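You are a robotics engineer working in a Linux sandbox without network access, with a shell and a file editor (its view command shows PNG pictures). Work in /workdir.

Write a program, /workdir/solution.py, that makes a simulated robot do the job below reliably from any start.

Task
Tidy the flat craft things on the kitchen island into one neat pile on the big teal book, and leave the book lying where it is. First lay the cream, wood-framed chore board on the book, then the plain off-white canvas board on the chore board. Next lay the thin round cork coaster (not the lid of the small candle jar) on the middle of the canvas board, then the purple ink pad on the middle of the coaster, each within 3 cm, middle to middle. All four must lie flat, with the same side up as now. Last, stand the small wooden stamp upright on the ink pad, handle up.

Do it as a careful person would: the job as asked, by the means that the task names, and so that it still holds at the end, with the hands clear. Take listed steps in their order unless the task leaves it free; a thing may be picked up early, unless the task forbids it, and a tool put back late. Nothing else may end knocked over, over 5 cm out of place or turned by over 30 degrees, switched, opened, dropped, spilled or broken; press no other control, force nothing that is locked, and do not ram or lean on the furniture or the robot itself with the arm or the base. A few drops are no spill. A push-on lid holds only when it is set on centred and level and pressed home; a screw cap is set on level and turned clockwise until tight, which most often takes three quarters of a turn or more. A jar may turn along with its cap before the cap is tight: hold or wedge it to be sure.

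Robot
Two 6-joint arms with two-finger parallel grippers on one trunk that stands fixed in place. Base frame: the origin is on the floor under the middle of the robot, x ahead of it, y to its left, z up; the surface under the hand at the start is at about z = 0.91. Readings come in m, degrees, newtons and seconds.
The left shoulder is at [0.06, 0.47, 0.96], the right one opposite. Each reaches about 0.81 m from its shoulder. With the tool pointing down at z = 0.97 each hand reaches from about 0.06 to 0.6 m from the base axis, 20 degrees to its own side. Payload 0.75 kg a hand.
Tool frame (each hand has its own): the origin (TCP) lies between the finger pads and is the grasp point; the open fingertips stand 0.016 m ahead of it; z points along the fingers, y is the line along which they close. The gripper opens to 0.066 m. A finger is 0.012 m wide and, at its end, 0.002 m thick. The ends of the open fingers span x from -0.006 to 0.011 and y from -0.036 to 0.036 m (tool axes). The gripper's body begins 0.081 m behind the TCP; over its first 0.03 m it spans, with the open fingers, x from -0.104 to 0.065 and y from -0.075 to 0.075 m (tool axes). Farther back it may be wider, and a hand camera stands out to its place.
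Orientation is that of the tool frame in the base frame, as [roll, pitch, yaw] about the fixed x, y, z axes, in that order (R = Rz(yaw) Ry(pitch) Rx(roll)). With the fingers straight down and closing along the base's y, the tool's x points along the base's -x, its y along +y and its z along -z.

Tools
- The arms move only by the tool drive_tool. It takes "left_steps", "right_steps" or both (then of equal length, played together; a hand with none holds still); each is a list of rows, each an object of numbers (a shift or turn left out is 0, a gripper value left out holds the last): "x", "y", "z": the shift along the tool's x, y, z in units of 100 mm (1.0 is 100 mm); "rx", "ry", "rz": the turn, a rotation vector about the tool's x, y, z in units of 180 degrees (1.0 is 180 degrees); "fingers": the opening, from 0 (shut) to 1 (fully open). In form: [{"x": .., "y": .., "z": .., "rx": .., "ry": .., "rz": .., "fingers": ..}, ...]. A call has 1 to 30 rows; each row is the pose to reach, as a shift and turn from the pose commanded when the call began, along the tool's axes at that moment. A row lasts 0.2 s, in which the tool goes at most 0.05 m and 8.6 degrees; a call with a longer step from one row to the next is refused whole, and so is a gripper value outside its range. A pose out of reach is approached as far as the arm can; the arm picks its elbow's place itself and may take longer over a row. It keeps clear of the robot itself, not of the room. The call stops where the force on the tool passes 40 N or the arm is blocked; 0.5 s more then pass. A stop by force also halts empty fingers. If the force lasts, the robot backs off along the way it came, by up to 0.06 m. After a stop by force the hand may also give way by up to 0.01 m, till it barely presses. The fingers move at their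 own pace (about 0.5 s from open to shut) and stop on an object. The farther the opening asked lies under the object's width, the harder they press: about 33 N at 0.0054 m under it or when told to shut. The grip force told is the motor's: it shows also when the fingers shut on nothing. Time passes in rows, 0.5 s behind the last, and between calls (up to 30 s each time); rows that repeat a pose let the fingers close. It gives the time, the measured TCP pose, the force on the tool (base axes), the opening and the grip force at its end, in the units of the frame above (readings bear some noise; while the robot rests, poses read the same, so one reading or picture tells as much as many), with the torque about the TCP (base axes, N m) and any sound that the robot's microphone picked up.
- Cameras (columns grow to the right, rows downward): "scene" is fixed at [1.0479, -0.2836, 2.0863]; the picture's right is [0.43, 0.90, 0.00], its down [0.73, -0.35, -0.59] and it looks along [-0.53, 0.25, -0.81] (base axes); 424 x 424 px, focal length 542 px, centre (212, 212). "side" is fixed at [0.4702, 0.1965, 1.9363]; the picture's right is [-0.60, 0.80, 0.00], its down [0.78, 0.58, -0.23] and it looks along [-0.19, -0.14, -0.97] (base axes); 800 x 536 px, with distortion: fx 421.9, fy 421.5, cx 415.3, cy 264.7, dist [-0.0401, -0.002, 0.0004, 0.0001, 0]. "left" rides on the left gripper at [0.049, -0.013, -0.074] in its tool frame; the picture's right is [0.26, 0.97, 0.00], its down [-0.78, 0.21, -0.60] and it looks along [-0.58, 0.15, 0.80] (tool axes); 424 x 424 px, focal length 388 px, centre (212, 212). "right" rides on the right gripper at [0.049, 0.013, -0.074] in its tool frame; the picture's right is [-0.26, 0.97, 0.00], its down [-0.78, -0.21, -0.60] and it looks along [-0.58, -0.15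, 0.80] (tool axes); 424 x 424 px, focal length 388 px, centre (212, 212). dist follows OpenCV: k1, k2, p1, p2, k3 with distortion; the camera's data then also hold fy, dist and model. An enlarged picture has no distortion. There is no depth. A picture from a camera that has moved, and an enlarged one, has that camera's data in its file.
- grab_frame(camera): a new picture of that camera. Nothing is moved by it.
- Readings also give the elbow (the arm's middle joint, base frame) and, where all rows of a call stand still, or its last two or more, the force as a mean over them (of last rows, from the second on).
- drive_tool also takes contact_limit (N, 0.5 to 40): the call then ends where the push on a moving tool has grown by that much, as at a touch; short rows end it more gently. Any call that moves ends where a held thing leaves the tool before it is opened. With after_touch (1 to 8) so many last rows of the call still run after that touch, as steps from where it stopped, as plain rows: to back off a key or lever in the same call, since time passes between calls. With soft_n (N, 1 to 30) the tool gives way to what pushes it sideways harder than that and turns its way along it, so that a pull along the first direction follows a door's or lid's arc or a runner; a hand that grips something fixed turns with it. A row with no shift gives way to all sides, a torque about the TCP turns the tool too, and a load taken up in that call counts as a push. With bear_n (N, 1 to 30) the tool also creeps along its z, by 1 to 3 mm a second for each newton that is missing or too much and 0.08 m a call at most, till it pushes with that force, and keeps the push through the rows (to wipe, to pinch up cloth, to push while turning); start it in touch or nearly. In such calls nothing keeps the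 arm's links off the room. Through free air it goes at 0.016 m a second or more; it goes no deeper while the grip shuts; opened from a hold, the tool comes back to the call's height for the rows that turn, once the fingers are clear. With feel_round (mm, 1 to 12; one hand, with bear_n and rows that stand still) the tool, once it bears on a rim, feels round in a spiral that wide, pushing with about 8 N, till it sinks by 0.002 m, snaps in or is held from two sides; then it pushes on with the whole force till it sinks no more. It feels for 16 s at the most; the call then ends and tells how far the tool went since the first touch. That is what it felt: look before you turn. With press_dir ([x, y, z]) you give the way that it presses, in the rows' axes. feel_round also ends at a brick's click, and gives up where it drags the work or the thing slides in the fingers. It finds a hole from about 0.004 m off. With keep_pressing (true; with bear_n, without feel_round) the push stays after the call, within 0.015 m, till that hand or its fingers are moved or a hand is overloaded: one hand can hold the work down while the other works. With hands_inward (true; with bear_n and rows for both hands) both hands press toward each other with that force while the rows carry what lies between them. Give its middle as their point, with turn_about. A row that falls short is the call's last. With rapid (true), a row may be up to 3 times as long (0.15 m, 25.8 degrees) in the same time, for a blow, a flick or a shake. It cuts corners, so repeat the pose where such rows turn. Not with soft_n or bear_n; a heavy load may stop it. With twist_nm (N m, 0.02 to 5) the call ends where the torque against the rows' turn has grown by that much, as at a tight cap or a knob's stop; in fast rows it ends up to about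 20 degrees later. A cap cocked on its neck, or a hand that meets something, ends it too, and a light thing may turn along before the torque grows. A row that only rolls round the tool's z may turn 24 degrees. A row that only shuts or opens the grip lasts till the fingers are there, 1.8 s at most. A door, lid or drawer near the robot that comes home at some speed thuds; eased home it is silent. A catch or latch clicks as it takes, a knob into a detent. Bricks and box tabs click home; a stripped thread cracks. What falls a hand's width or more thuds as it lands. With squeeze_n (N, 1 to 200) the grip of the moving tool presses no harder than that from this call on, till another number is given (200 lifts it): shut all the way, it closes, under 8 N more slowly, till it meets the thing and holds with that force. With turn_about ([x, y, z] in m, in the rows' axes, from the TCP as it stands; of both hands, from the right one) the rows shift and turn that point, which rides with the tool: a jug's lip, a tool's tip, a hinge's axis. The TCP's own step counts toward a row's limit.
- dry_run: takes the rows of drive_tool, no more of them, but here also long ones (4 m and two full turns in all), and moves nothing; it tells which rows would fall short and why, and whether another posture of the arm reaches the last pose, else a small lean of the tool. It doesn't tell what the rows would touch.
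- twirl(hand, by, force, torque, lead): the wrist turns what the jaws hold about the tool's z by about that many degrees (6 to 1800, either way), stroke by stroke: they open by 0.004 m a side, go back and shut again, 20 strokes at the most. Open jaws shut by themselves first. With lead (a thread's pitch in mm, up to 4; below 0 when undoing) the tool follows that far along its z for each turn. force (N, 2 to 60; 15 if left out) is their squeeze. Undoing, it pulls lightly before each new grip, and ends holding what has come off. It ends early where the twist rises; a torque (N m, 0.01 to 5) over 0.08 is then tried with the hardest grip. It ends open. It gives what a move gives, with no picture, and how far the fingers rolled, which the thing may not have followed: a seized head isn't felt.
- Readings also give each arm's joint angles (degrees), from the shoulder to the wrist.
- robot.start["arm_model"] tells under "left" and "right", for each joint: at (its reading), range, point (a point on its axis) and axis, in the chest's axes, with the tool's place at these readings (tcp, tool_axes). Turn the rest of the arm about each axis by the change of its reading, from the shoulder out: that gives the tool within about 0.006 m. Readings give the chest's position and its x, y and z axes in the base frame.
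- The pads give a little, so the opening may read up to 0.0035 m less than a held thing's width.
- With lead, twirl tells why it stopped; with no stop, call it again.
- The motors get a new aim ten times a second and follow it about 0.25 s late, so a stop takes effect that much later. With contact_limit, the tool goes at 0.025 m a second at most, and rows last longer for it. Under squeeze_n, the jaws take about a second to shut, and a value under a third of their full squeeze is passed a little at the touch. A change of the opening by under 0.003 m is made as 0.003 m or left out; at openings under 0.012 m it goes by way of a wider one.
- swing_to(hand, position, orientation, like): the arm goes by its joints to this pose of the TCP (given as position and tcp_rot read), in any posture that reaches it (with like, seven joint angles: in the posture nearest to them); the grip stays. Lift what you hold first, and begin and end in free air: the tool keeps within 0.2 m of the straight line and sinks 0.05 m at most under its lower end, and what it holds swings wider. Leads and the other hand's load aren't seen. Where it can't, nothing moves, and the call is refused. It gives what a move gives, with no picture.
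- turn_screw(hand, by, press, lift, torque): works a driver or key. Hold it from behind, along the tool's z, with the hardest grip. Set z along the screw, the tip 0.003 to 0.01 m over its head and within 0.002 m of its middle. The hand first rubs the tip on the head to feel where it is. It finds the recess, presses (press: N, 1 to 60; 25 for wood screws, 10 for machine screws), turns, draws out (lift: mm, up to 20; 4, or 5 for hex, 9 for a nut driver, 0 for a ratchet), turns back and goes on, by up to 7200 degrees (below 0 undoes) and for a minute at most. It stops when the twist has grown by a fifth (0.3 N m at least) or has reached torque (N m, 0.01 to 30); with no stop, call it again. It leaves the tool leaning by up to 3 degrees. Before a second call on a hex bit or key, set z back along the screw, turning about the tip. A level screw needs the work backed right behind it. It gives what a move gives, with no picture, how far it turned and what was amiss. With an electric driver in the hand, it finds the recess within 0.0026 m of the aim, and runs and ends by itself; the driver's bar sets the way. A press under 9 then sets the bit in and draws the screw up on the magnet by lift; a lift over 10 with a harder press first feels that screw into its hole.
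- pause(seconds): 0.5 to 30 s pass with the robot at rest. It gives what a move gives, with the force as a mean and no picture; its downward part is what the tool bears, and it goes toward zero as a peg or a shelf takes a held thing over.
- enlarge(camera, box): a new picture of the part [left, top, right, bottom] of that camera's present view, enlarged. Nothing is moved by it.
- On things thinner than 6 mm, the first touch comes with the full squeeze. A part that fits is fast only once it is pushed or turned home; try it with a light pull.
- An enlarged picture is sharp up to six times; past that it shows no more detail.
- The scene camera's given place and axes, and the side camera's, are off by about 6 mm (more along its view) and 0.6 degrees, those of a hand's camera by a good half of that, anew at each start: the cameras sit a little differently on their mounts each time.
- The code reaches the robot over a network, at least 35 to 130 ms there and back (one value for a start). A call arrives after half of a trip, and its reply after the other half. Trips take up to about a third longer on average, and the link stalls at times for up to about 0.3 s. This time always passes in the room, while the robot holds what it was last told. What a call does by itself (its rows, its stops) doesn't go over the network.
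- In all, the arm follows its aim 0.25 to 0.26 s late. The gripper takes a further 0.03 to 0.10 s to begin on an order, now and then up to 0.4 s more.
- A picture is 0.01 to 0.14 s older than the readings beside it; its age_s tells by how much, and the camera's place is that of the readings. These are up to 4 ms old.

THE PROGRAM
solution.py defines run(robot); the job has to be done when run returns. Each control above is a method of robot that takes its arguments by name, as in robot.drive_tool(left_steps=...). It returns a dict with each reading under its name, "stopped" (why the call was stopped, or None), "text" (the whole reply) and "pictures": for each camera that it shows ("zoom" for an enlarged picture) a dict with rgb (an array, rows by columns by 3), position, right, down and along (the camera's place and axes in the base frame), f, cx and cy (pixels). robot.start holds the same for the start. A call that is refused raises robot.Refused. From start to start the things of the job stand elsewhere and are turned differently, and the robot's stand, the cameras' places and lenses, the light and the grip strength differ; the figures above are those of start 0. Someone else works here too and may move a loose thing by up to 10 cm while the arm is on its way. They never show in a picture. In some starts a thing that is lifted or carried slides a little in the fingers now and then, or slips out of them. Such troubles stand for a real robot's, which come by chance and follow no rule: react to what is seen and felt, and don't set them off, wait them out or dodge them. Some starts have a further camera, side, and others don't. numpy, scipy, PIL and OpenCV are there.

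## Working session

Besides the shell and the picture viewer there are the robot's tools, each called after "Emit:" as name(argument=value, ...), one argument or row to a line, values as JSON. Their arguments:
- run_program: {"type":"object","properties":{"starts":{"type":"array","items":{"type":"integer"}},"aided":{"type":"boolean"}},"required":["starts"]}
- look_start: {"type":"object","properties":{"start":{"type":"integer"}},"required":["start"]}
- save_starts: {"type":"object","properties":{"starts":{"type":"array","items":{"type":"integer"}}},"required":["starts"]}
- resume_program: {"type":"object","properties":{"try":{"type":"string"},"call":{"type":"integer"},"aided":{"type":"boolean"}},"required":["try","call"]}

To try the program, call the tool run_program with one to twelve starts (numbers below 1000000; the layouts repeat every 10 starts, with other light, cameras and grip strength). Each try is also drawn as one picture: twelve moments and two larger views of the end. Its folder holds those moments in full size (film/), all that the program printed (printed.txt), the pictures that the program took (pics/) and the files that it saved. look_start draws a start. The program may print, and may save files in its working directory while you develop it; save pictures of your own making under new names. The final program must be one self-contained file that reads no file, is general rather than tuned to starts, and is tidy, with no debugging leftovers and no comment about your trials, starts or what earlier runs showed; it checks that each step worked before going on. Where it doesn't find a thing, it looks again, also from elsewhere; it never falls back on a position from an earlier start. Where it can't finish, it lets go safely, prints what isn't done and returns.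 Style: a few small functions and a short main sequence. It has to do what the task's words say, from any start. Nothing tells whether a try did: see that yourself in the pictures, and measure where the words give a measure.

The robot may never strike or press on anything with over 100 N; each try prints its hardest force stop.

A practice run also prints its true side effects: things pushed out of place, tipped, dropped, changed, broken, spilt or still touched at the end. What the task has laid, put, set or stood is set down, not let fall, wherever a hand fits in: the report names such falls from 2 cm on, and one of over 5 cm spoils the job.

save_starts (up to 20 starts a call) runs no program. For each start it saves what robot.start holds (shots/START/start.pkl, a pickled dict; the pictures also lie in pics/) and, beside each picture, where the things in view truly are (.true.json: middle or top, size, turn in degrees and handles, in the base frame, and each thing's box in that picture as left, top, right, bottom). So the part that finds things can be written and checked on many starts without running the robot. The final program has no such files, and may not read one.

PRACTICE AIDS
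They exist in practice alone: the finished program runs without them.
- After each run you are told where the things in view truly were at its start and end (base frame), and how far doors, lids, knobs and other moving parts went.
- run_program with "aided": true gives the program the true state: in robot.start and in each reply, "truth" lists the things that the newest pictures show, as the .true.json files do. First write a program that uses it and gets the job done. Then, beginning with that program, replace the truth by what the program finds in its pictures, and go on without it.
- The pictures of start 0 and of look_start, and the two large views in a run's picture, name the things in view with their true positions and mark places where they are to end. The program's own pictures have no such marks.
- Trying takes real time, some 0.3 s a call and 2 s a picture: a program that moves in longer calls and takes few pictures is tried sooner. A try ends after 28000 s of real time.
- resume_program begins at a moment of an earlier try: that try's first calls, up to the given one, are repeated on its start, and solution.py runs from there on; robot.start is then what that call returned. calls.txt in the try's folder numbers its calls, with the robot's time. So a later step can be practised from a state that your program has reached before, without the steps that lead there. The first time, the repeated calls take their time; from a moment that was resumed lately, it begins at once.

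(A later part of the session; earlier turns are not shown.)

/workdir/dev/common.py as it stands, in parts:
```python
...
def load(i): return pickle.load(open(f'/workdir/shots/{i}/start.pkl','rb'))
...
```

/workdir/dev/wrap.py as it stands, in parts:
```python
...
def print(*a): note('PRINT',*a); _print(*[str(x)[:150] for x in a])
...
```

```bash
cd /workdir; cat dev/p2_calib.py dev/p3_things.py dev/p4_bench0.py
```

```text
# ---------------------------------------------------------------- calibration

def speckles(view, blocked):
    """Features of the granite pattern as seen from above: their places and descriptors."""
    cell = 0.001
    grid = level_grid((0.24, -0.45), (0.9, 0.5), TOP, cell)
    colours, usable = view.sample(grid)
    grey = colours.mean(-1)
    pattern = cv2.GaussianBlur(grey, (0, 0), 1.2) / (cv2.GaussianBlur(grey, (0, 0), 10) + 10)
    usable &= np.linalg.norm(grid - view.frame[:3, 3], axis=-1) < 3 * (view.frame[2, 3] - TOP)
    usable = usable.astype(np.uint8)
    for outline in blocked:
        cv2.fillConvexPoly(usable, np.int32((outline - grid[0, 0])[:, 1::-1] / cell), 0)
    image = np.clip(350 * pattern - 200, 0, 255).astype(np.uint8)
    keys, descriptors = cv2.SIFT_create(contrastThreshold=0.02).detectAndCompute(image, cv2.erode(usable, np.ones((11, 11))))
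    if not keys:
        return np.zeros((0, 3)), np.zeros((0, 128), np.float32)
    return grid[0, 0] + np.array([(key.pt[1] * cell, key.pt[0] * cell, 0) for key in keys]), descriptors


def match_speckles(view, chart, within):
    """Pairs of a place in the chart and the pixel of the view that shows it."""
    (places, descriptors), (seen, described) = chart, speckles(view, [])
    if min(len(seen), len(places)) < 20:
        return None
    near = (np.linalg.norm(seen[:, None, :2] - places[None, :, :2], axis=-1) < within).astype(np.uint8)
    pairs = np.array([(m[0].queryIdx, m[0].trainIdx) for m in cv2.BFMatcher().knnMatch(described, descriptors, 2, mask=near)
                      if len(m) == 2 and m[0].distance < 0.8 * m[1].distance])
    if len(pairs) < 20:
        return None
    places, pixels = places[pairs[:, 1]], view.project(seen[pairs[:, 0]])
    good = cv2.findHomography(places[:, :2] * 1000, pixels, cv2.RANSAC, 2.0)[1].ravel() > 0
    if good.sum() < 20:
        return None
    keep = np.flatnonzero(good)[np.linspace(0, good.sum() - 1, min(80, good.sum())).astype(int)]
    return places[keep], pixels[keep]


def calibrate(scene, arms, sightings):
    """Fit joint offsets and camera mounts so that all cameras agree on the granite pattern.

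    Returns the scene camera's correction; scene is the view whose given pose made the chart."""
    spread = np.r_[[0.01] * 3, [0.006] * 3, np.tile([0.03, 0.02, 0.02] + [0.07] * 3 + [0.006] * 3 + [0.003] * 3, len(arms))]
    part = {arm: slice(6 + 12 * k, 18 + 12 * k) for k, arm in enumerate(arms)}

    def misses(x):
        x, out = x * spread, [x]
        for arm, q, view, places, pixels in sightings:
            offset, mount = np.split(x[part[arm]], 2)
            camera = arm.forward(q + offset) @ np.linalg.inv(arm.forward(q)) @ view.given @ nudged(np.eye(4), mount)
            points = scene.ground(scene.project(places, scene.given), TOP, scene.given @ nudged(np.eye(4), x[:6]))
            out.append(0.3 * (view.project(points, camera) - pixels).ravel())
        return np.concatenate(out)

    x = least_squares(misses, np.zeros(len(spread))).x * spread
    for arm in arms:
        arm.offset, arm.mount = x[part[arm]][:6], nudged(np.eye(4), x[part[arm]][6:])
    return nudged(np.eye(4), x[:6])


# ---------------------------------------------------------------- things

SIZES = {                       # length, width and height
    "book": (0.27, 0.17, 0.028),
    "chore board": (0.2, 0.14, 0.006),
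    "canvas board": (0.21, 0.148, 0.004),
    "coaster": (0.096, 0.096, 0.006),
    "ink pad": (0.08, 0.056, 0.012),
    "stamp": (0.044, 0.024, 0.058),
    "candle": (0.067, 0.067, 0.068),
}
PILE = ["book", "chore board", "canvas board", "coaster", "ink pad", "stamp"]
KNOB = 0.0105                   # radius of the ball on the stamp's handle


class Thing:
    """A box or a disc; its frame sits in its middle, with x along its length."""

    def __init__(self, name, frame, size=None):
        self.name, self.frame = name, frame
        self.half = np.array(SIZES[name] if size is None else size) / 2
        self.round = name in ("coaster", "candle")

    def at(self, frame):
        return Thing(self.name, frame, 2 * self.half)

    @property
    def centre(self):
        return self.frame[:3, 3]

    @property
    def yaw(self):
        return math.atan2(self.frame[1, 0], self.frame[0, 0])

    @property
    def tilt(self):
        return math.acos(min(1, self.frame[2, 2]))

    @property
    def top(self):
        return self.centre[2] + self.half[2]

    def rim(self, per_side=12):
        """Points round the top face and their outward normals, in the thing's own frame."""
        if self.round:
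            normals = np.array([heading(a) for a in np.linspace(0, 2 * math.pi, 4 * per_side, endpoint=False)])
            return (normals + UP) * self.half, normals
        normals = np.repeat([heading(k * math.pi / 2) for k in range(4)], per_side, axis=0)
        along = np.cross(UP, normals) * np.tile(np.linspace(-1, 1, per_side), 4)[:, None]
        return (normals + along + UP) * self.half, normals

    def outline(self, margin=0.0):
        return apply(self.frame, self.rim()[0] * (self.half + [margin, margin, 0]) / self.half)

    def radius(self, yaw):
        """How far it is from the middle to the rim in this direction."""
        if self.round:
            return self.half[0]
        return 1 / np.max(np.abs(heading(yaw - self.yaw)) / self.half)

    def distances(self, points, axes=3):
        """How far the points are outside the thing, or with axes=2 outside its footprint."""
        local = np.abs((points - self.centre) @ self.frame[:3, :3])
        if self.round:
            local[..., :2] = np.hypot(local[..., :1], local[..., 1:2])
        return (local - self.half)[..., :axes].max(-1)

    def run(self, point, direction):
        """How far it is from a point in the footprint to the rim, going in this direction."""
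        return 0.001 * np.sum(self.distances(point + np.outer(np.arange(0, 0.3, 0.001), direction), 2) < 0)

    def gap(self, other):
        """The room between two things as seen from above."""
        return min(self.distances(other.outline(), 2).min(), other.distances(self.outline(), 2).min())

    def lying(self, place, supports, yaw=None):
        """The thing as it comes to lie at this place, on the island and on the supports."""
        level = rot_z(self.yaw if yaw is None else yaw)
        under = np.concatenate([self.rim()[0] * (k, k, 0) for k in np.linspace(0, 1, 12)]) @ level.T
        heights = np.full(len(under), TOP)
        for thing in supports:
            heights = np.maximum(heights, thing.top * (thing.distances(under + (*place[:2], thing.top), 2) < 0))
        height, slope = heights[0], np.zeros(2)
        if height < heights.max():
            # It rests on the plane over all these heights that is lowest at its middle.
            plane = linprog([1, 0, 0], -np.c_[np.ones(len(under)), under[:, :2]], -heights, bounds=(None, None)).x
            height, slope = plane[0], np.arctan(plane[1:])
        return self.at(pose([*place[:2], height + self.half[2]], turn([slope[1], -slope[0], 0]) @ level))


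def apart(a, b):
    """The level distance between two points."""
    return math.dist(a[:2], b[:2])

class Bench:
    """The robot at the island and what it has seen there."""

    def __init__(self, robot):
        self.robot = robot
        self.arms = [Arm(robot, side) for side in ("left", "right")]
        self.correction = np.eye(4)         # the scene camera's true pose in its given one
        self.things, self.edge = {}, None

    def supports(self, name):
        return [self.things[other] for other in PILE[:PILE.index(name)] if other in self.things] if name in PILE else []

    def obstacles(self, name):
        return [Thing("island", pose([self.edge + 0.5, 0, TOP - 0.3]), (1, 2, 0.6)),
                Thing("robot's plate", pose([0, 0, 0.735]), (0.37, 1.2, 0.2)),
                *(thing for thing in self.things.values() if thing.name != name)]

    def zoom(self, point, radius):
        scene = View(self.robot.start["pictures"]["scene"], self.correction)
        size = np.array(scene.rgb.shape[1::-1])
        half = min(size.min() / 2, radius * scene.focal / np.linalg.norm(point - scene.frame[:3, 3]))
        middle = np.clip(scene.project(np.asarray(point)), half, size - half)
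        reply = self.robot.enlarge(camera="scene", box=np.r_[middle - half, middle + half].tolist())
        return View(reply["pictures"]["zoom"], self.correction)
```

```bash
cd /workdir; cat dev/p5_plan.py
```

```text
# ---------------------------------------------------------------- planning

def is_clear(arm, poses, obstacles, opening):
    """Whether the hand keeps off the obstacles and the arm's own foot at all these poses."""
    hull = hand_hull(opening)
    points = np.concatenate([apply(frame, hull) for frame in poses])
    if np.linalg.norm(points[:, :2] - arm.shoulder[:2], axis=1).min() < 0.13:
        return False
    return all(thing.distances(points).min() > 0.006 for thing in obstacles)


def first_posture(arm, poses):
    """Joint angles at the first pose from which the arm follows all the others smoothly."""
    if not all(arm.postures(frame) for frame in poses):
        return None
    for q in sorted(arm.postures(poses[0]), key=lambda q: abs(q[3])):
        track = arm.track(route(poses), q)
        if track is not None and min(abs(p[4]) for p in track) > 0.2:
            return q
    return None


def stations(thing, place, supports):
    """The thing at short steps on its straight way to a place."""
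    count = 1 + math.ceil(apart(thing.centre, place) / 0.012)
    return [thing.lying(point, supports) for point in np.linspace(thing.centre[:2], place[:2], count)]


def has_room(thing, places, obstacles):
    """Whether the thing can slide through the places without coming any too near the others."""
    legs = zip([thing.centre, *places], places)
    way = [thing.at(pose([*point, thing.centre[2]], rot_z(thing.yaw))) for a, b in legs for point in np.linspace(a[:2], b[:2], 20)]
    for other in obstacles:
        if other.top > thing.centre[2]:
            gaps = [each.gap(other) for each in way]
            if min(gaps) < min(0.012, gaps[0] - 0.002):
                return False
    return True


class Slide:
    """A way to slide a thing straight to a place."""

    def __init__(self, arm, thing, place, supports):
        self.arm, self.thing, self.place, self.supports = arm, thing, place, supports
        self.forward = heading(math.atan2(place[1] - thing.centre[1], place[0] - thing.centre[0]))

    def tool_on(self, thing, shift=0):
        return tip_pose(thing.centre + self.touch + shift, self.axes)

    def works(self, obstacles):
        way = stations(self.thing, self.place, self.supports)
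        poses = [self.tool_on(self.thing, self.off + 0.02 * UP), *map(self.tool_on, way), self.tool_on(way[-1], self.off + 0.02 * UP)]
        self.start = first_posture(self.arm, poses)
        return self.start is not None and is_clear(self.arm, poses, obstacles, self.opening)


class Push(Slide):
    """Two fingertips against the thing's rim, one on each side of its line of travel."""

    def __init__(self, arm, thing, place, supports, flip, dip):
        super().__init__(arm, thing, place, supports)
        aside = 0.02 * np.cross(UP, self.forward)
        a, b = (side - thing.run(thing.centre + side, -self.forward) * self.forward for side in (aside, -aside))
        inward = np.cross(a - b, UP) / np.linalg.norm(a - b)
        self.axes = tool_axes(math.atan2(inward[1], inward[0]) + flip, dip)
        self.opening, self.off = min(OPEN, np.linalg.norm(a - b)), 0.004 * UP - 0.012 * self.forward
        # The tips brush the island, but keep just clear of a layer of the pile.
        height = -0.001 if thing.centre[2] - thing.half[2] < TOP + 0.01 else 0.002
        self.touch = (a + b) / 2 - 0.008 * inward + (height + FINGER * math.cos(dip) - thing.half[2]) * UP


class Drag(Slide):
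    """The shut fingers pressed on the thing's top."""

    opening, off = 0.0, 0.011 * UP

    def __init__(self, arm, thing, place, supports, yaw, dip):
        super().__init__(arm, thing, place, supports)
        self.axes = tool_axes(yaw, dip)
        self.touch = np.array([0.3 * thing.half[1], 0, thing.half[2] + FINGER * math.cos(dip) - 0.007])


class Carry:
    """A way to take a thing, turn it by twist and set its middle down at the goal."""

    def __init__(self, arm, thing, goal, yaw, dip, twist):
        self.arm, self.thing, self.goal = arm, thing, goal
        self.yaw, self.dip, self.twist = yaw, dip, twist

    def tool_for(self, centre, twist, clearance):
        """The tool's pose that holds the thing over a point, its lowest edge so high above where it lands."""
        frame, level = (pose(np.zeros(3), tool_axes(self.yaw + twist, dip, self.roll)) for dip in (self.dip, self.level))
        rim = self.thing.rim()[0]
        hanging = apply(frame @ self.held, rim)
        lowest = hanging[:, 2].argmin()
        lying = centre + (level @ self.held)[:3, :3] @ rim[lowest]
        return shifted(frame, lying - hanging[lowest] + clearance * UP)

    def path(self):
        """The poses from just above where the thing lies to just above the goal."""
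        start = np.r_[self.thing.centre[:2], max(self.goal[2], self.thing.centre[2])]
        return [self.tool_for(start + (self.goal - start) * k, self.twist * k, self.clearance) for k in np.linspace(0, 1, 7)]

    def works(self, obstacles):
        if not self.arm.postures(self.approach[-1]):
            return False
        path, release = self.path(), self.release()
        self.start = first_posture(self.arm, [*self.approach, *path, *release])
        stages = (self.approach, self.opening), ([self.approach[-1], *path, release[0]], self.loose), (release[1:], OPEN)
        if self.start is None or not all(is_clear(self.arm, [poses[0], *route(poses)], obstacles, width) for poses, width in stages):
            return False
        underside = self.thing.rim()[0] * [1, 1, -1]
        swept = np.concatenate([apply(frame @ self.held, underside) for frame in route(path)])
        return all(thing.distances(swept).min() > 0.008 for thing in obstacles)


class Pinch(Carry):
    """Taking a flat thing by the faces of its overhang, and letting it slide off the lower finger."""

    GRIP_DIP, RELEASE_DIP = math.radians(12), math.radians(55)
    opening, loose, clearance, level = 0.03, 0.013, 0.016, 0.0

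    def __init__(self, arm, thing, goal, yaw, dip, twist, depth):
        super().__init__(arm, thing, goal, yaw, dip, twist)
        self.roll = -arm.inward * math.pi / 2
        tip = thing.centre - (thing.radius(yaw) - depth) * heading(yaw)
        grasp = tip_pose(tip, tool_axes(yaw, self.GRIP_DIP, self.roll))
        back = shifted(grasp, -(depth + 0.015) * heading(yaw))
        self.approach = [shifted(back, 0.03 * UP), back, grasp]
        self.held = np.linalg.inv(tip_pose(tip, tool_axes(yaw, 0, self.roll))) @ thing.frame

    def works(self, obstacles):
        short_of_palm = apply(self.held, self.thing.rim()[0])[:, 2].min() > -0.055
        return short_of_palm and super().works(obstacles)

    def release(self):
        """The poses that land the far edge, tip the open lower finger down and draw it out."""
        ahead = heading(self.yaw + self.twist)
        level = pose(np.zeros(3), tool_axes(self.yaw + self.twist, 0, self.roll))
        level = shifted(level, self.goal - (level @ self.held)[:3, 3])
        lying, tip = self.thing.at(level @ self.held), apply(level, (0, 0, TIP))
        depth = lying.run(tip, -ahead)
        under = tip - depth * (1 - math.cos(self.RELEASE_DIP)) * ahead + (0.002 - lying.half[2]) * UP
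        axes = tool_axes(self.yaw + self.twist, self.RELEASE_DIP, self.roll)
        lowered = tip_pose(under + (OPEN / 2 + 0.002) * axes[:, 1] * np.sign(axes[2, 1]), axes)
        drawn = shifted(lowered, -(depth * math.cos(self.RELEASE_DIP) + 0.025) * ahead)
        return [self.tool_for(self.goal, self.twist, 0), lowered, drawn, shifted(drawn, 0.03 * UP - 0.01 * ahead)]


class Grasp(Carry):
    """Taking the ink pad by its long sides or the stamp by its knob."""

    opening, loose, roll = OPEN, OPEN, 0.0

    def __init__(self, arm, thing, goal, yaw, dip, twist, clearance):
        super().__init__(arm, thing, goal, yaw, dip, twist)
        self.level, self.clearance = dip, clearance
        axes = tool_axes(yaw, dip)
        if thing.name == "stamp":
            grasp = pose(thing.centre + (thing.half[2] - KNOB) * UP - 0.004 * axes[:, 2], axes)
        else:
            grasp = tip_pose(thing.centre + (0.002 + FINGER * math.cos(dip) - thing.half[2]) * UP, axes)
        self.away = -0.025 * axes[:, 2] + 0.015 * UP
        self.approach = [shifted(grasp, self.away), grasp]
        self.held = np.linalg.inv(grasp) @ thing.frame

    def release(self):
        landed = self.tool_for(self.goal, self.twist, 0)
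        return [landed, shifted(landed, rot_z(self.twist) @ self.away)]


def twists(thing, book, period):
    """Turns that leave the thing more or less square with the book, and how far askew."""
    if thing.round or thing.name == "stamp":
        return [(0, twist) for twist in np.radians(np.arange(-90, 91, 15))]
    square = wrap(book.yaw - thing.yaw, period)
    return [(abs(off), twist + off) for twist in (square, square - math.copysign(period, square))
            for off in np.radians([0, -10, 10, -25, 25, -45, 45, -70, 70])]


def pinches(bench, thing, goal):
    """Ways to pinch the thing at the island's edge, where it lies or after a drag, with their costs."""
    book, edge = bench.things["book"], bench.edge
    deep, shallow, inside = (0.022, 0.017, 0.014) if thing.round else (0.032, 0.024, 0.022)
    beside = sum(np.ptp(each.outline()[:, 1]) / 2 for each in (book, thing)) + 0.018
    lane = book.centre[1] + math.copysign(beside, thing.centre[1] - book.centre[1])
    for arm, yaw in itertools.product(bench.arms, np.radians(np.arange(-50, 51, 10))):
        radius, gap = thing.radius(yaw), 0.005 + 0.008 * abs(math.sin(yaw))
        depth = radius - (thing.centre[0] - edge + gap) / math.cos(yaw)
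        spots = []
        if depth >= shallow and thing.centre[0] - edge > inside and thing.tilt < 0.05 and abs(thing.centre[1] - lane) < 0.06:
            spots.append((10 * max(0, deep - depth), thing, min(depth, deep)))
        x = edge - gap + (radius - deep) * math.cos(yaw)
        if x - edge > inside + 0.005:
            spots.append((0.6, thing.lying((x, lane), []), deep))
        for (extra, lying, depth), (askew, twist), dip in itertools.product(
                spots, twists(thing, book, math.pi), np.radians([8, 14, 20, 26])):
            cost = extra + 5 * askew + 0.3 * abs(yaw) + 0.15 * abs(twist) + radius * (2 + 15 * math.sin(dip))
            yield cost + 2 * apart(arm.shoulder, lying.centre), partial(Pinch, arm, lying, goal, yaw, dip, twist, depth)


def grasps(bench, thing, goal):
    """Ways to grasp the thing where it is, or the ink pad also after a drag, with their costs."""
    book, stamp = bench.things["book"], thing.name == "stamp"
    spots = [(0, thing)] if thing.tilt < 0.2 else []
    if not stamp:
        places = itertools.product(bench.edge + np.arange(0.12, 0.4, 0.06), book.centre[1] + np.arange(-0.2, 0.21, 0.05))
        spots += [(3 + 10 * apart(place, thing.centre), thing.lying(place, [])) for place in places]
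        spots = [(extra, lying) for extra, lying in spots if lying is thing or lying.gap(book) > 0.05]
    for arm, (extra, lying) in itertools.product(bench.arms, spots):
        outward = math.atan2(*(lying.centre - arm.shoulder)[1::-1])
        yaws = outward + np.radians(np.arange(-45, 46, 15)) if stamp else thing.yaw + np.array([0, math.pi])
        for yaw, dip, (askew, twist), clearance in itertools.product(
                yaws, np.radians(np.arange(15 if stamp else 40, 91, 5)), twists(thing, book, math.pi / 2), (0.016, 0.04)):
            cost = extra + 0.5 * askew + 0.2 * abs(wrap(yaw - outward)) + 0.1 * abs(twist) + abs(dip - 1.1) + 10 * clearance
            yield cost + apart(arm.shoulder, lying.centre), partial(Grasp, arm, lying, goal, yaw, dip, twist, clearance)


def slides(bench, thing, place):
    """Ways to slide the thing to a place, or to a corner on the way there, with their costs."""
    supports, obstacles = bench.supports(thing.name), bench.obstacles(thing.name)
    routes = [[place], [(thing.centre[0], place[1]), place], [(place[0], thing.centre[1]), place]]
    routes = [places for places in routes if apart(places[0], thing.centre) > 0.004 and has_room(thing, places, obstacles)]
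    for arm, places, dip in itertools.product(bench.arms, routes, np.radians([90, 75, 60, 45, 30])):
        outward = math.atan2(*(thing.centre - arm.shoulder)[1::-1])
        cost = len(places) - dip + 2 * apart(arm.shoulder, thing.centre)
        for flip in (math.pi, 0) if thing.tilt < 0.05 else ():
            yield cost, partial(Push, arm, thing, places[0], supports, flip, dip)
        for aside in (0, -0.6, 0.6):
            yield cost + (2 if thing.round else 0.7), partial(Drag, arm, thing, places[0], supports, outward + aside, dip)


def working(ways, obstacles):
    """Those of the ways that work, the cheapest first."""
    return (way for way in (make() for _, make in sorted(ways, key=lambda way: way[0])) if way.works(obstacles))


def next_move(bench, thing, goal):
    """The Carry that brings the thing to the goal, or the Slide that has to come first."""
    obstacles, flat = bench.obstacles(thing.name), thing.name not in ("ink pad", "stamp")
    if flat and thing.top > goal[2] and thing.tilt < 0.05:
        return next(working(slides(bench, thing, goal), obstacles), None)
    tried = set()
    for carry in working((pinches if flat else grasps)(bench, thing, goal), obstacles):
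        if carry.thing is thing:
            return carry
        if tuple(carry.thing.centre) not in tried:
            tried.add(tuple(carry.thing.centre))
            for slide in working(slides(bench, thing, carry.thing.centre), obstacles):
                return slide
    return None
```

```bash
cd /workdir; cat dev/p6_act.py dev/aid.py dev/aid2.py dev/wrap.py dev/common.py
```

```text
# ---------------------------------------------------------------- moving things

def still_there(bench, thing):
    """The thing as seen now, with the hand about to touch it."""
    seen = bench.look(thing.name)
    if apart(seen.centre, thing.centre) > 0.008:
        raise Trouble(f"the {thing.name} has moved")
    return seen


def shove(bench, slide):
    """Set the fingers to the thing and slide it along, in strokes that are checked by eye."""
    arm = slide.arm
    arm.travel(slide.start, slide.opening)
    thing = still_there(bench, slide.thing)
    arm.move(slide.tool_on(thing, slide.off), step=0.012)
    arm.settle(0.002)
    arm.move(slide.tool_on(thing, slide.off * [1, 1, 0]), slide.tool_on(thing), step=0.006)
    dev(arm, 'pressed')
    for _ in range(4):
        if (slide.place[:2] - thing.centre[:2]) @ slide.forward[:2] < 0.002:
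            break
        lead = (arm.true_pose(arm.goal) - slide.tool_on(thing))[:3, 3] * [1, 1, 0]
        stroke = [slide.tool_on(station, lead) for station in stations(thing, slide.place, slide.supports)[1:]]
        if np.linalg.norm(lead) > max(0.025, 0.6 * thing.half[1]) or stroke[-1][0, 3] < bench.edge + 0.012:
            raise Trouble(f"the {thing.name} doesn't follow the fingers")
        arm.move(*stroke)
        dev(arm, 'slid')
        bench.things[thing.name] = thing.lying(slide.place, slide.supports)
        thing = bench.look(thing.name)
        note('      now', thing.centre, round(math.degrees(thing.yaw)))
    arm.move(shifted(arm.tool, slide.off / 2), shifted(arm.tool, slide.off / 2 + 0.02 * UP), step=0.012)


def take(bench, carry):
    """Close the fingers on the thing and lift it."""
    arm = carry.arm
    arm.travel(carry.start, carry.opening)
    arm.settle(0.003)
    dev(arm, 'ready', True)
    off = (still_there(bench, carry.thing).centre - carry.thing.centre) * [1, 1, 0]
    *way, grasp = (shifted(frame, off) for frame in carry.approach)
    arm.move(*way, shifted(grasp, -0.008 * grasp[:3, 2]), step=0.012)
    arm.settle()
    arm.move(grasp, step=0.006)
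    arm.settle(tries=2)
    dev(arm, 'at grasp', True)
    miss = (np.linalg.inv(grasp) @ arm.tool)[:3, 3]
    carry.held = shifted(carry.held, -miss * [1, 0, 1])
    arm.grip(0)
    dev(arm, 'gripped')
    if arm.width < 0.0012:
        raise Trouble(f"missed the {carry.thing.name}")


def bring(bench, carry):
    """Carry the thing over the goal and see how it now sits in the fingers."""
    arm, name = carry.arm, carry.thing.name
    path = carry.path()
    arm.move(path[0], step=0.012)
    dev(arm, 'lifted', True)
    arm.move(*path[1:], step=0.02)
    arm.settle()
    dev(arm, 'hover', True)
    if arm.width < 0.0012:
        raise Trouble(f"the {name} slipped out")
    bench.things[name] = carry.thing.at(arm.tool @ carry.held)
    seen = bench.look(name, held=True)
    note('   held off', seen.centre - (arm.tool @ carry.held)[:3, 3])


def set_down(bench, carry):
    arm = carry.arm
    landed, *away = carry.release()
    arm.move(shifted(landed, 0.005 * UP), step=0.008)
    arm.settle()
    arm.move(landed, step=0.006)
    arm.settle(tries=1)
    dev(arm, 'landed', True)
    arm.grip(carry.loose)
    dev(arm, 'opened')
    for frame in away:
        arm.move(frame, step=0.012, opening=(min(OPEN, arm.width + 0.005), OPEN))
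        arm.settle(0.003, tries=1)
        dev(arm, 'away')
    bench.things[carry.thing.name] = carry.thing.at(pose(carry.goal, rot_z(carry.thing.yaw + carry.twist)))


def run(robot):
    bench = Bench(robot)
    setup(bench)
    for below, name in zip(PILE, PILE[1:]):
        for attempt in range(6):
            for arm in bench.arms:
                arm.park()
            base, thing = bench.look(below), bench.look(name)
            goal = np.r_[base.centre[:2], base.top + thing.half[2]]
            note('STATE', name, thing.centre - goal, round(math.degrees(wrap(thing.yaw - base.yaw, math.pi))))
            if apart(thing.centre, goal) < 0.012 and abs(thing.centre[2] - goal[2]) < 0.003:
                break
            move = next_move(bench, thing, goal)
            if move is None:
                return print('no move', name)
            try:
                if isinstance(move, Slide):
                    note(type(move).__name__, move.arm.side, np.array(move.place[:2]), move.opening, move.axes[:, 2])
                    shove(bench, move)
                else:
                    note('CARRY', move.arm.side, np.degrees([move.yaw, move.twist, move.dip]))
                    take(bench, move)
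                    bring(bench, move)
                    set_down(bench, move)
            except Trouble as trouble:
                print(trouble)
                move.arm.grip(OPEN) if not isinstance(move, Slide) else None
        else:
            return print('failed', name)
    print('done')

# ======== dev aid
NAMES={'book':'first atlas book','chore board':'chore board','canvas board':'canvas board','coaster':'cork coaster','ink pad':'ink pad','stamp':'chore stamp','candle':'cork candle lid'}
def tthing(truth,n):
    o=truth[NAMES[n]]; yaw=math.radians(o['yaw']+(90 if n=='chore board' else 0)); c=list(o['centre'])
    if n=='candle': c[2]=0.944
    return Thing(n,pose(c,rot_z(math.radians(1) if n=='book' else yaw)))
R=math.radians
CUR=['book']
def look(self,name,held=False):
    t=self.things[name]; CUR[0]=name
    self.zoom(t.centre,t.half.max()*1.25+0.05); self.things[name]=tthing(self.robot.truth,name); return self.things[name]
Bench.look=look
def dev(a,tag,pic=False):
    r=a.robot; F=r.last.get(a.side+'_ft_force')
    if pic: r.grab_frame(camera=a.side)
    if pic or tag=='away': _B.zoom(a.tool[:3,3],0.12)
    o=r.truth[NAMES[CUR[0]]]
    note('  ',tag.ljust(8),'tip',apply(a.tool,[0,0,TIP]),'miss',(a.tool-a.true_pose(a.goal))[:3,3],'F',F,'w',a.width,*((o['centre'],o['yaw'],o['tilt'],o['foot_top_z']) if pic or tag=='away' else ()))
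def setup(b):
    global _B; _B=b; robot=b.robot
    for a in b.arms: a.park()
    robot.grab_frame(camera='scene')
    C=np.array([[0.45,0.22,0.91],[0.45,-0.2,0.91],[0.7,0.15,0.91]]); Z=[b.zoom(P,0.24) for P in C]
    b.things={n:tthing(robot.truth,n) for n in NAMES if NAMES[n] in robot.truth}; b.edge=b.things['book'].centre[0]-0.155
    F=[speckles(z,[t.outline(0.015) for t in b.things.values()]) for z in Z]
    own=[np.argmin([np.linalg.norm(f[0]-P,axis=1) for P in C],axis=0)==k for k,f in enumerate(F)]
    chart=tuple(np.concatenate([f[i][o] for f,o in zip(F,own)]) for i in(0,1))
    S=[]
    for a in b.arms:
        m=-a.inward
        for x,y,z,yaw,dip,roll in((0.5,0.22,1.08,-20,80,0),(0.42,0.3,1.1,-60,85,50),(0.38,0.25,1.12,0,40,90),(0.48,0.1,1.12,-50,45,80)):
            T=pose([x,y*m,z],tool_axes(R(yaw*m),R(dip),R(roll*m)))
            a.travel(min(a.postures(T),key=lambda q:np.abs(q-a.q).sum())); a.read(robot.pause(seconds=0.5))
            v=View(robot.grab_frame(camera=a.side)['pictures'][a.side]); mm=match_speckles(v,chart,0.09)
            if mm: S.append((a,a.q,v,*mm))
            else: note('no match',a.side)
        a.park()
    b.correction=calibrate(Z[0],b.arms,S)
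    for a in b.arms: note(a.side,np.degrees(a.offset).round(2),a.mount[:3,3],np.degrees(turn_of(a.mount[:3,:3])))
    note('scene',np.degrees(turn_of(b.correction[:3,:3])),b.correction[:3,3])

# ======== dev wrapper
import pickle as _pk, traceback as _tb, time as _time
class _Rec:
    def __init__(s,robot):
        s._r=robot; s.start=robot.start; s.Refused=robot.Refused; s.log=[]; s.truth={}; s._t(robot.start)
    def _t(s,r):
        for o in r.get('truth',[]) or []: s.truth[o['name']]=o
    def __getattr__(s,name):
        f=getattr(s._r,name)
        def g(**k):
            r=f(**k); s._t(r); s.last=r
            s.log.append((name,k,{a:b for a,b in r.items() if a!='text'})); return r
        return g
_LINES=[]
def note(*a):
    _LINES.append(f'[{len(_REC.log)}] '+' '.join(str(np.round(x,4).tolist()) if isinstance(x,(np.ndarray,float)) else str(x) for x in a))
_print=print
def print(*a): note('PRINT',*a); _print(*[str(x)[:150] for x in a])
_run=run
def run(robot):
    global _REC
    _REC=_Rec(robot); t=_time.time()
    try: _run(_REC)
    except Exception: note(_tb.format_exc()); _print(_tb.format_exc()[-300:])
    note('real',round(_time.time()-t),'cpu',round(_time.process_time()))
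    open('notes.txt','w').write('\n'.join(_LINES)+'\n')
    _pk.dump((robot.start,_REC.log),open('log.pkl','wb'))
import pickle, json, numpy as np, cv2
from PIL import Image
def load(i): return pickle.load(open(f'/workdir/shots/{i}/start.pkl','rb'))
def truth(i):
    t=json.load(open(f'/workdir/shots/{i}/pics/000_side.true.json'))['things']+json.load(open(f'/workdir/shots/{i}/pics/000_scene.true.json'))['things']
    return {o['name']:o for o in t}
def project(p,P):
    P=np.asarray(P,float)-p['position']
    x=P@p['right']; y=P@p['down']; z=P@p['along']
    x=x/z; y=y/z
    if 'dist' in p:
        k1,k2,p1,p2,k3=p['dist']; r2=x*x+y*y
        k=1+k1*r2+k2*r2*r2+k3*r2**3
        x,y=x*k+2*p1*x*y+p2*(r2+2*x*x), y*k+p1*(r2+2*y*y)+2*p2*x*y
    return np.stack([p['f']*x+p['cx'],p.get('fy',p['f'])*y+p['cy']],-1)
def ortho(p,z,x0=0.0,x1=0.8,y0=-0.65,y1=0.65,res=0.001):
    xs=np.arange(x1,x0,-res); ys=np.arange(y1,y0,-res)
    X,Y=np.meshgrid(xs,ys,indexing='ij')
    uv=project(p,np.stack([X,Y,np.full_like(X,z)],-1)).astype(np.float32)-0.5
    return cv2.remap(p['rgb'],uv[...,0],uv[...,1],cv2.INTER_CUBIC)
def grid(im,x0=0.0,x1=0.8,y0=-0.65,y1=0.65,res=0.001):
    im=im.copy()
    for x in np.arange(np.ceil(x0*10)/10,x1,0.1):
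        r=int((x1-x)/res); cv2.line(im,(0,r),(im.shape[1],r),(0,255,255),1); cv2.putText(im,f'{x:.1f}',(2,r-2),0,0.5,(0,255,255))
    for y in np.arange(np.ceil(y0*10)/10,y1,0.1):
        c=int((y1-y)/res); cv2.line(im,(c,0),(c,im.shape[0]),(0,255,255),1); cv2.putText(im,f'{y:.1f}',(c+2,12),0,0.5,(0,255,255))
    return im
```

```bash
cd /workdir; ls runs; ls runs/007*| head -60; du -sh runs shots; nproc; free -g; df -h /workdir
```

```text
002_start0
003_start0
003_start3
003_start8
004_start3
004_start9
005_start1
005_start2
005_start6
005_start9
006_start1
006_start3
006_start6
006_start9
007_start10
007_start11
007_start12
007_start14
007_start15
007_start16
007_start17
007_start18
runs/007_start10:
calls.txt
film
film.png
log.pkl
notes.txt
pics
printed.txt
solution.py

runs/007_start11:
calls.txt
film
film.png
log.pkl
notes.txt
pics
printed.txt
solution.py

runs/007_start12:
calls.txt
film
film.png
log.pkl
notes.txt
pics
printed.txt
solution.py

runs/007_start14:
calls.txt
film
film.png
log.pkl
notes.txt
pics
printed.txt
solution.py

runs/007_start15:
calls.txt
film
film.png
log.pkl
notes.txt
pics
printed.txt
solution.py

runs/007_start16:
calls.txt
film
film.png
log.pkl
notes.txt
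pics
printed.txt
solution.py

1.5G	runs
85M	shots
2
               total        used        free      shared  buff/cache   available
Mem:               3           0           3           0           0           3
Swap:              0           0           0
Filesystem      Size  Used Avail Use% Mounted on
/dev/vda        252G  2.9G   79G   4% /
```

```bash
cd /workdir; cat runs/007_start12/notes.txt | cut -c1-220 | head -70; ls runs/007_start12/pics | head -80 | tr '\n' ' '
```

```text
[32] left [0.59, 0.09, -0.03, -1.24, -0.34, 1.4] [0.0012, 0.0005, 0.0002] [0.0546, 0.1557, 0.087]
[32] right [-0.49, -0.2, 0.6, 1.15, -0.42, -1.26] [0.0002, 0.0038, -0.0063] [-0.0347, 0.0401, 0.0134]
[32] scene [-0.2033, -0.0449, -0.4206] [0.0034, 0.0023, -0.0108]
[36] STATE chore board [-0.051, 0.205, -0.028] -88
[36] Push left [0.2913, 0.2889] 0.0402 [0.0, 0.0, -1.0]
[42]    pressed  tip [0.4444, 0.2827, 0.9092] miss [0.0014, 0.001, 0.0002] F [18.1, -6.0, 0.5] w 0.04
[43]    slid     tip [0.3735, 0.2868, 0.9098] miss [0.003, 0.0013, 0.0008] F [14.8, -5.6, 2.0] w 0.04
[44]       now [0.292, 0.286, 0.913] 92
[49] STATE chore board [-0.123, 0.206, -0.028] -89
[49] CARRY left [20.0, -91.0, 14.0]
[54]    ready    tip [0.2093, 0.2563, 0.9429] miss [0.0005, 0.0006, -0.0002] F [-0.2, 10.1, 4.5] w 0.03 [0.292, 0.286, 0.913] 2.0 0 [0.91, 0.916]
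[60]    at grasp tip [0.2522, 0.2725, 0.9125] miss [-0.0, 0.0009, -0.0005] F [-1.7, -5.8, -3.7] w 0.03 [0.292, 0.286, 0.913] 2.0 0 [0.91, 0.916]
[61]    gripped  tip [0.2534, 0.2725, 0.9157] miss [0.001, 0.001, 0.0025] F [-2.0, -10.7, 0.0] w 0.0072
[64]    lifted   tip [0.2558, 0.2734, 0.9898] miss [0.0003, -0.0004, -0.001] F [-0.6, -0.9, -10.4] w 0.0052 [0.296, 0.287, 0.98] 2.0 14 [0.954, 1.006]
[68]    hover    tip [0.4035, 0.1163, 0.9907] miss [0.0002, -0.0004, -0.0001] F [-10.8, 4.2, 1.3] w 0.0052 [0.416, 0.077, 0.981] -89.0 14 [0.954, 1.007]
[69]    held off [0.0002, -0.0005, 0.0003]
[73]    landed   tip [0.4038, 0.118, 0.9746] miss [0.0005, 0.0013, -0.0003] F [0.7, -0.3, 6.9] w 0.0052 [0.416, 0.079, 0.964] -89.0 14 [0.938, 0.99]
[74]    opened   tip [0.403, 0.118, 0.9741] miss [-0.0003, 0.0013, -0.0008] F [-0.9, 1.1, -1.1] w 0.0133
[76]    away     tip [0.4069, 0.1049, 0.9622] miss [-0.0003, -0.0007, 0.002] F [-10.7, 9.0, -2.1] w 0.066 [0.438, -0.183, 0.917] -84.0 0 [0.914, 0.92]
[78]    away     tip [0.3924, 0.1469, 0.9594] miss [-0.0006, 0.0002, -0.0007] F [11.7, -9.9, -0.1] w 0.066 [0.438, -0.183, 0.917] -84.0 0 [0.914, 0.92]
[80]    away     tip [0.3898, 0.1557, 0.9912] miss [0.0001, -0.0005, 0.0012] F [1.4, -2.1, -8.7] w 0.066 [0.438, -0.183, 0.917] -84.0 0 [0.914, 0.92]
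[84] STATE chore board [0.023, -0.265, -0.024] 5
[84] Drag right [0.3208, -0.1034] 0.0 [0.0, 0.0, -1.0]
[89]    pressed  tip [0.4599, -0.1831, 0.9177] miss [0.0008, -0.0, 0.0047] F [9.8, 6.4, 16.1] w 0.0
[90]    slid     tip [0.3471, -0.1055, 0.9189] miss [0.0049, -0.0022, 0.0099] F [12.7, 11.7, 8.1] w 0.0
[91]       now [0.328, -0.106, 0.917] 6
[92]    slid     tip [0.3408, -0.1022, 0.9191] miss [0.0058, -0.0016, 0.0101] F [12.0, 12.2, 8.4] w 0.0
[93]       now [0.322, -0.103, 0.917] 6
[98] STATE chore board [-0.093, -0.185, -0.024] 5
[98] CARRY right [10.0, -5.0, 14.0]
[102]    ready    tip [0.2068, -0.1217, 0.9461] miss [-0.0016, 0.0011, -0.0009] F [-0.1, 1.6, 5.2] w 0.03 [0.322, -0.103, 0.917] -84.0 0 [0.914, 0.92]
[108]    at grasp tip [0.2534, -0.1146, 0.917] miss [-0.0002, 0.0004, 0.0] F [-1.3, -11.2, 4.8] w 0.03 [0.322, -0.103, 0.917] -84.0 0 [0.914, 0.92]
[109]    gripped  tip [0.2545, -0.1134, 0.9182] miss [0.0009, 0.0016, 0.0011] F [-1.3, -10.6, 4.7] w 0.0109
[112]    lifted   tip [0.2576, -0.1138, 0.9956] miss [-0.0002, 0.0001, -0.0036] F [-1.3, -1.5, -10.2] w 0.0086 [0.325, -0.102, 0.98] -84.0 15 [0.951, 1.01]
[119]    hover    tip [0.3499, 0.0736, 0.9971] miss [-0.0001, -0.003, -0.0019] F [1.6, 2.9, -6.6] w 0.0086 [0.417, 0.079, 0.981] -89.0 15 [0.951, 1.011]
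[120]    held off [-0.0001, 0.0005, 0.0014]
[125]    landed   tip [0.3495, 0.0771, 0.9838] miss [-0.0005, 0.0003, 0.0005] F [-0.8, -6.0, 3.3] w 0.0089 [0.418, 0.084, 0.972] -89.0 12 [0.949, 0.995]
[126]    opened   tip [0.3495, 0.077, 0.9824] miss [-0.0006, 0.0002, -0.0008] F [0.9, -1.3, 3.2] w 0.013
[128]    away     tip [0.3604, 0.0778, 0.9601] miss [-0.0006, 0.0001, 0.0] F [-9.5, -30.0, -7.6] w 0.066 [0.427, 0.084, 0.95] -88.0 2 [0.942, 0.957]
[130]    away     tip [0.3176, 0.0746, 0.958] miss [-0.0009, 0.0006, -0.002] F [7.4, 31.1, 3.8] w 0.066 [0.43, 0.083, 0.945] -87.0 0 [0.942, 0.948]
[132]    away     tip [0.3079, 0.0731, 0.9884] miss [-0.0005, -0.0, -0.0017] F [1.4, -1.1, -8.6] w 0.066 [0.43, 0.083, 0.945] -87.0 0 [0.942, 0.948]
[136] STATE chore board [0.015, 0.001, 0.004] 2
[136] Push left [0.415, 0.082] 0.04 [0.4996, 0.0208, -0.866]
[143]    pressed  tip [0.5387, 0.0907, 0.9467] miss [0.0005, 0.0007, -0.0027] F [21.5, -19.5, 2.5] w 0.04
[144]    slid     tip [0.5259, 0.0896, 0.947] miss [0.0025, 0.0006, 0.0014] F [18.4, -17.8, 4.3] w 0.04
[145]       now [0.415, 0.084, 0.945] 2
[150] STATE chore board [0.0, 0.002, 0.004] 1
[150] PRINT no move chore board
[150] real 437 cpu 6
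000_left.json 000_left.png 000_right.json 000_right.png 000_scene.json 000_scene.png 000_side.json 000_side.png 003_scene.json 003_scene.png 004_zoom.json 004_zoom.png 005_zoom.json 005_zoom.png 006_zoom.json 006_zoom.png 009_left.json 009_left.png 013_left.json 013_left.png 016_left.json 016_left.png 020_left.json 020_left.png 025_right.json 025_right.png 028_right.json 028_right.png 032_right.json 032_right.png 036_right.json 036_right.png 041_zoom.json 041_zoom.png 042_zoom.json 042_zoom.png 045_zoom.json 045_zoom.png 051_zoom.json 051_zoom.png 056_zoom.json 056_zoom.png 057_zoom.json 057_zoom.png 063_left.json 063_left.png 064_zoom.json 064_zoom.png 065_zoom.json 065_zoom.png 069_left.json 069_left.png 070_zoom.json 070_zoom.png 074_left.json 074_left.png 075_zoom.json 075_zoom.png 079_left.json 079_left.png 080_zoom.json 080_zoom.png 081_zoom.json 081_zoom.png 084_left.json 084_left.png 085_zoom.json 085_zoom.png 089_zoom.json 089_zoom.png 092_zoom.json 092_zoom.png 094_zoom.json 094_zoom.png 098_zoom.json 098_zoom.png 099_zoom.json 099_zoom.png 102_zoom.json 102_zoom.png 
```

View /workdir/runs/007_start11/film.png

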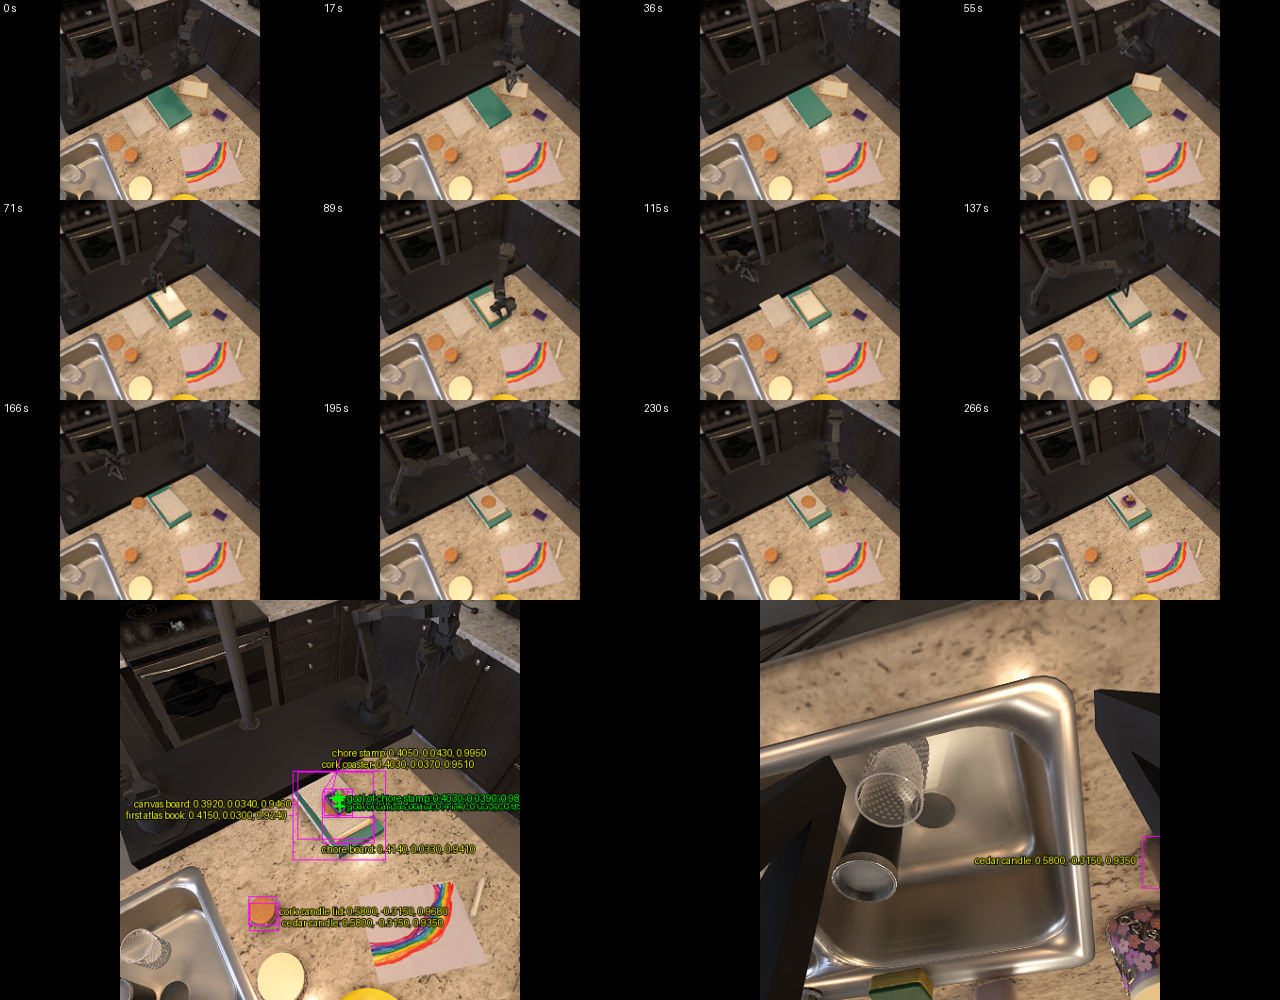

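```bash
cd /workdir; sed -n 72,92p runs/007_start12/calls.txt | cut -c1-150; cat > /tmp/a.py <<'E'
import pickle,numpy as np
s,log=pickle.load(open('/workdir/runs/007_start12/log.pkl','rb'))
for i in range(68,78):
    n,k,r=log[i]; print(i,n,len(k.get('left_steps',[])),r.get('time_s'),r.get('stopped'),r.get('left_grip_width'),r.get('left_grasp_force'),[x for x in r.keys() if 'sound' in x], r.get('sound'))
for x in log[74][1]['left_steps']: print({a:round(b,3) for a,b in x.items()})
print(log[74][2].keys())
E
python3 /tmp/a.py
```

```text
72 82.8 s grab_frame
73 82.9 s enlarge
74 84.6 s drive_tool
75 88.2 s drive_tool
76 88.3 s enlarge
77 89.8 s drive_tool
78 89.9 s enlarge
79 91.2 s drive_tool
80 91.3 s enlarge
81 92.7 s drive_tool
82 98.3 s swing_to
83 98.4 s enlarge
84 98.6 s enlarge
85 100.5 s swing_to
86 102.2 s drive_tool
87 102.3 s enlarge
88 103.3 s drive_tool
89 104.6 s drive_tool
90 107.6 s drive_tool
91 107.8 s enlarge
92 108.6 s drive_tool
68 enlarge 0 None None None None [] None
69 drive_tool 2 81.8 None 0.0052 33.0 [] None
70 drive_tool 1 82.6 None 0.0052 32.8 [] None
71 grab_frame 0 None None None None [] None
72 enlarge 0 None None None None [] None
73 drive_tool 2 84.6 None 0.0133 0.0 [] None
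74 drive_tool 15 88.2 None 0.066 0.0 [] None
75 enlarge 0 None None None None [] None
76 drive_tool 4 89.8 None 0.066 0.0 [] None
77 enlarge 0 None None None None [] None
{'x': -0.002, 'y': 0.196, 'z': 0.01, 'rx': 0.007, 'ry': 0.001, 'rz': 0.01, 'fingers': 0.277}
{'x': -0.003, 'y': 0.199, 'z': 0.023, 'rx': 0.022, 'ry': 0.001, 'rz': 0.01, 'fingers': 0.329}
{'x': -0.004, 'y': 0.202, 'z': 0.036, 'rx': 0.037, 'ry': 0.0, 'rz': 0.01, 'fingers': 0.381}
{'x': -0.005, 'y': 0.205, 'z': 0.049, 'rx': 0.052, 'ry': 0.0, 'rz': 0.01, 'fingers': 0.432}
{'x': -0.006, 'y': 0.208, 'z': 0.062, 'rx': 0.066, 'ry': 0.001, 'rz': 0.01, 'fingers': 0.484}
{'x': -0.008, 'y': 0.212, 'z': 0.075, 'rx': 0.081, 'ry': 0.001, 'rz': 0.01, 'fingers': 0.535}
{'x': -0.009, 'y': 0.216, 'z': 0.089, 'rx': 0.096, 'ry': 0.0, 'rz': 0.01, 'fingers': 0.587}
{'x': -0.01, 'y': 0.198, 'z': 0.11, 'rx': 0.111, 'ry': 0.0, 'rz': 0.009, 'fingers': 0.639}
{'x': -0.025, 'y': 0.134, 'z': 0.143, 'rx': 0.13, 'ry': -0.004, 'rz': 0.007, 'fingers': 0.69}
{'x': -0.035, 'y': 0.075, 'z': 0.173, 'rx': 0.148, 'ry': -0.007, 'rz': 0.004, 'fingers': 0.742}
{'x': -0.038, 'y': 0.074, 'z': 0.186, 'rx': 0.163, 'ry': -0.007, 'rz': 0.004, 'fingers': 0.794}
{'x': -0.041, 'y': 0.074, 'z': 0.2, 'rx': 0.178, 'ry': -0.007, 'rz': 0.005, 'fingers': 0.845}
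{'x': -0.044, 'y': 0.074, 'z': 0.213, 'rx': 0.193, 'ry': -0.008, 'rz': 0.005, 'fingers': 0.897}
{'x': -0.047, 'y': 0.073, 'z': 0.226, 'rx': 0.208, 'ry': -0.008, 'rz': 0.005, 'fingers': 0.948}
{'x': -0.05, 'y': 0.072, 'z': 0.24, 'rx': 0.223, 'ry': -0.008, 'rz': 0.005, 'fingers': 1.0}
dict_keys(['stopped', 'time_s', 'left_position', 'left_tcp_rot', 'left_ft_force', 'left_ft_torque', 'left_grip_width', 'left_grasp_force', 'left_joint angles', 'left_elbow', 'right_position', 'right_tcp_rot', 'right_ft_force', 'right_ft_torque', 'right_grip_width', 'right_grasp_force', 'right_joint angles', 'right_elbow', "left joints allow a turn about the tool's z of", 'chest position', 'chest axes', 'truth', 'pictures'])
```

```bash
cd /workdir; cat > dev/exp4.py <<'E'
import pickle, math, numpy as np
from scipy.spatial.transform import Rotation as Ro
def mat(r):
    T=np.eye(4); T[:3,3]=np.array([r['x'],r['y'],r['z']])/10; T[:3,:3]=Ro.from_rotvec(np.array([r['rx'],r['ry'],r['rz']])*math.pi).as_matrix(); return T
def row(T,f):
    d=dict(zip(('x','y','z','rx','ry','rz'),np.r_[T[:3,3]*10,Ro.from_matrix(T[:3,:3]).as_rotvec()/math.pi].tolist())); d['fingers']=f; return d
def run(robot):
    s,log=pickle.load(open('/workdir/runs/007_start12/log.pkl','rb'))
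    rows=log[74][1]['left_steps']; base=np.eye(4)
    for i in range(0,15,3):
        part=rows[i:i+3]
        r=robot.drive_tool(left_steps=[row(np.linalg.inv(base)@mat(x),x['fingers']) for x in part]); base=mat(part[-1])
        z=robot.enlarge(camera='scene',box=[150,140,330,320]); robot.grab_frame(camera='left')
        o=[o for o in z['truth'] if o['name']=='chore board'][0]
        print(i,r['left_position'],r['left_grip_width'],r['left_grasp_force'],o['centre'],o['tilt'],r.get('sound'))
E
cp dev/exp4.py solution.py
```

```text
(no output)
```

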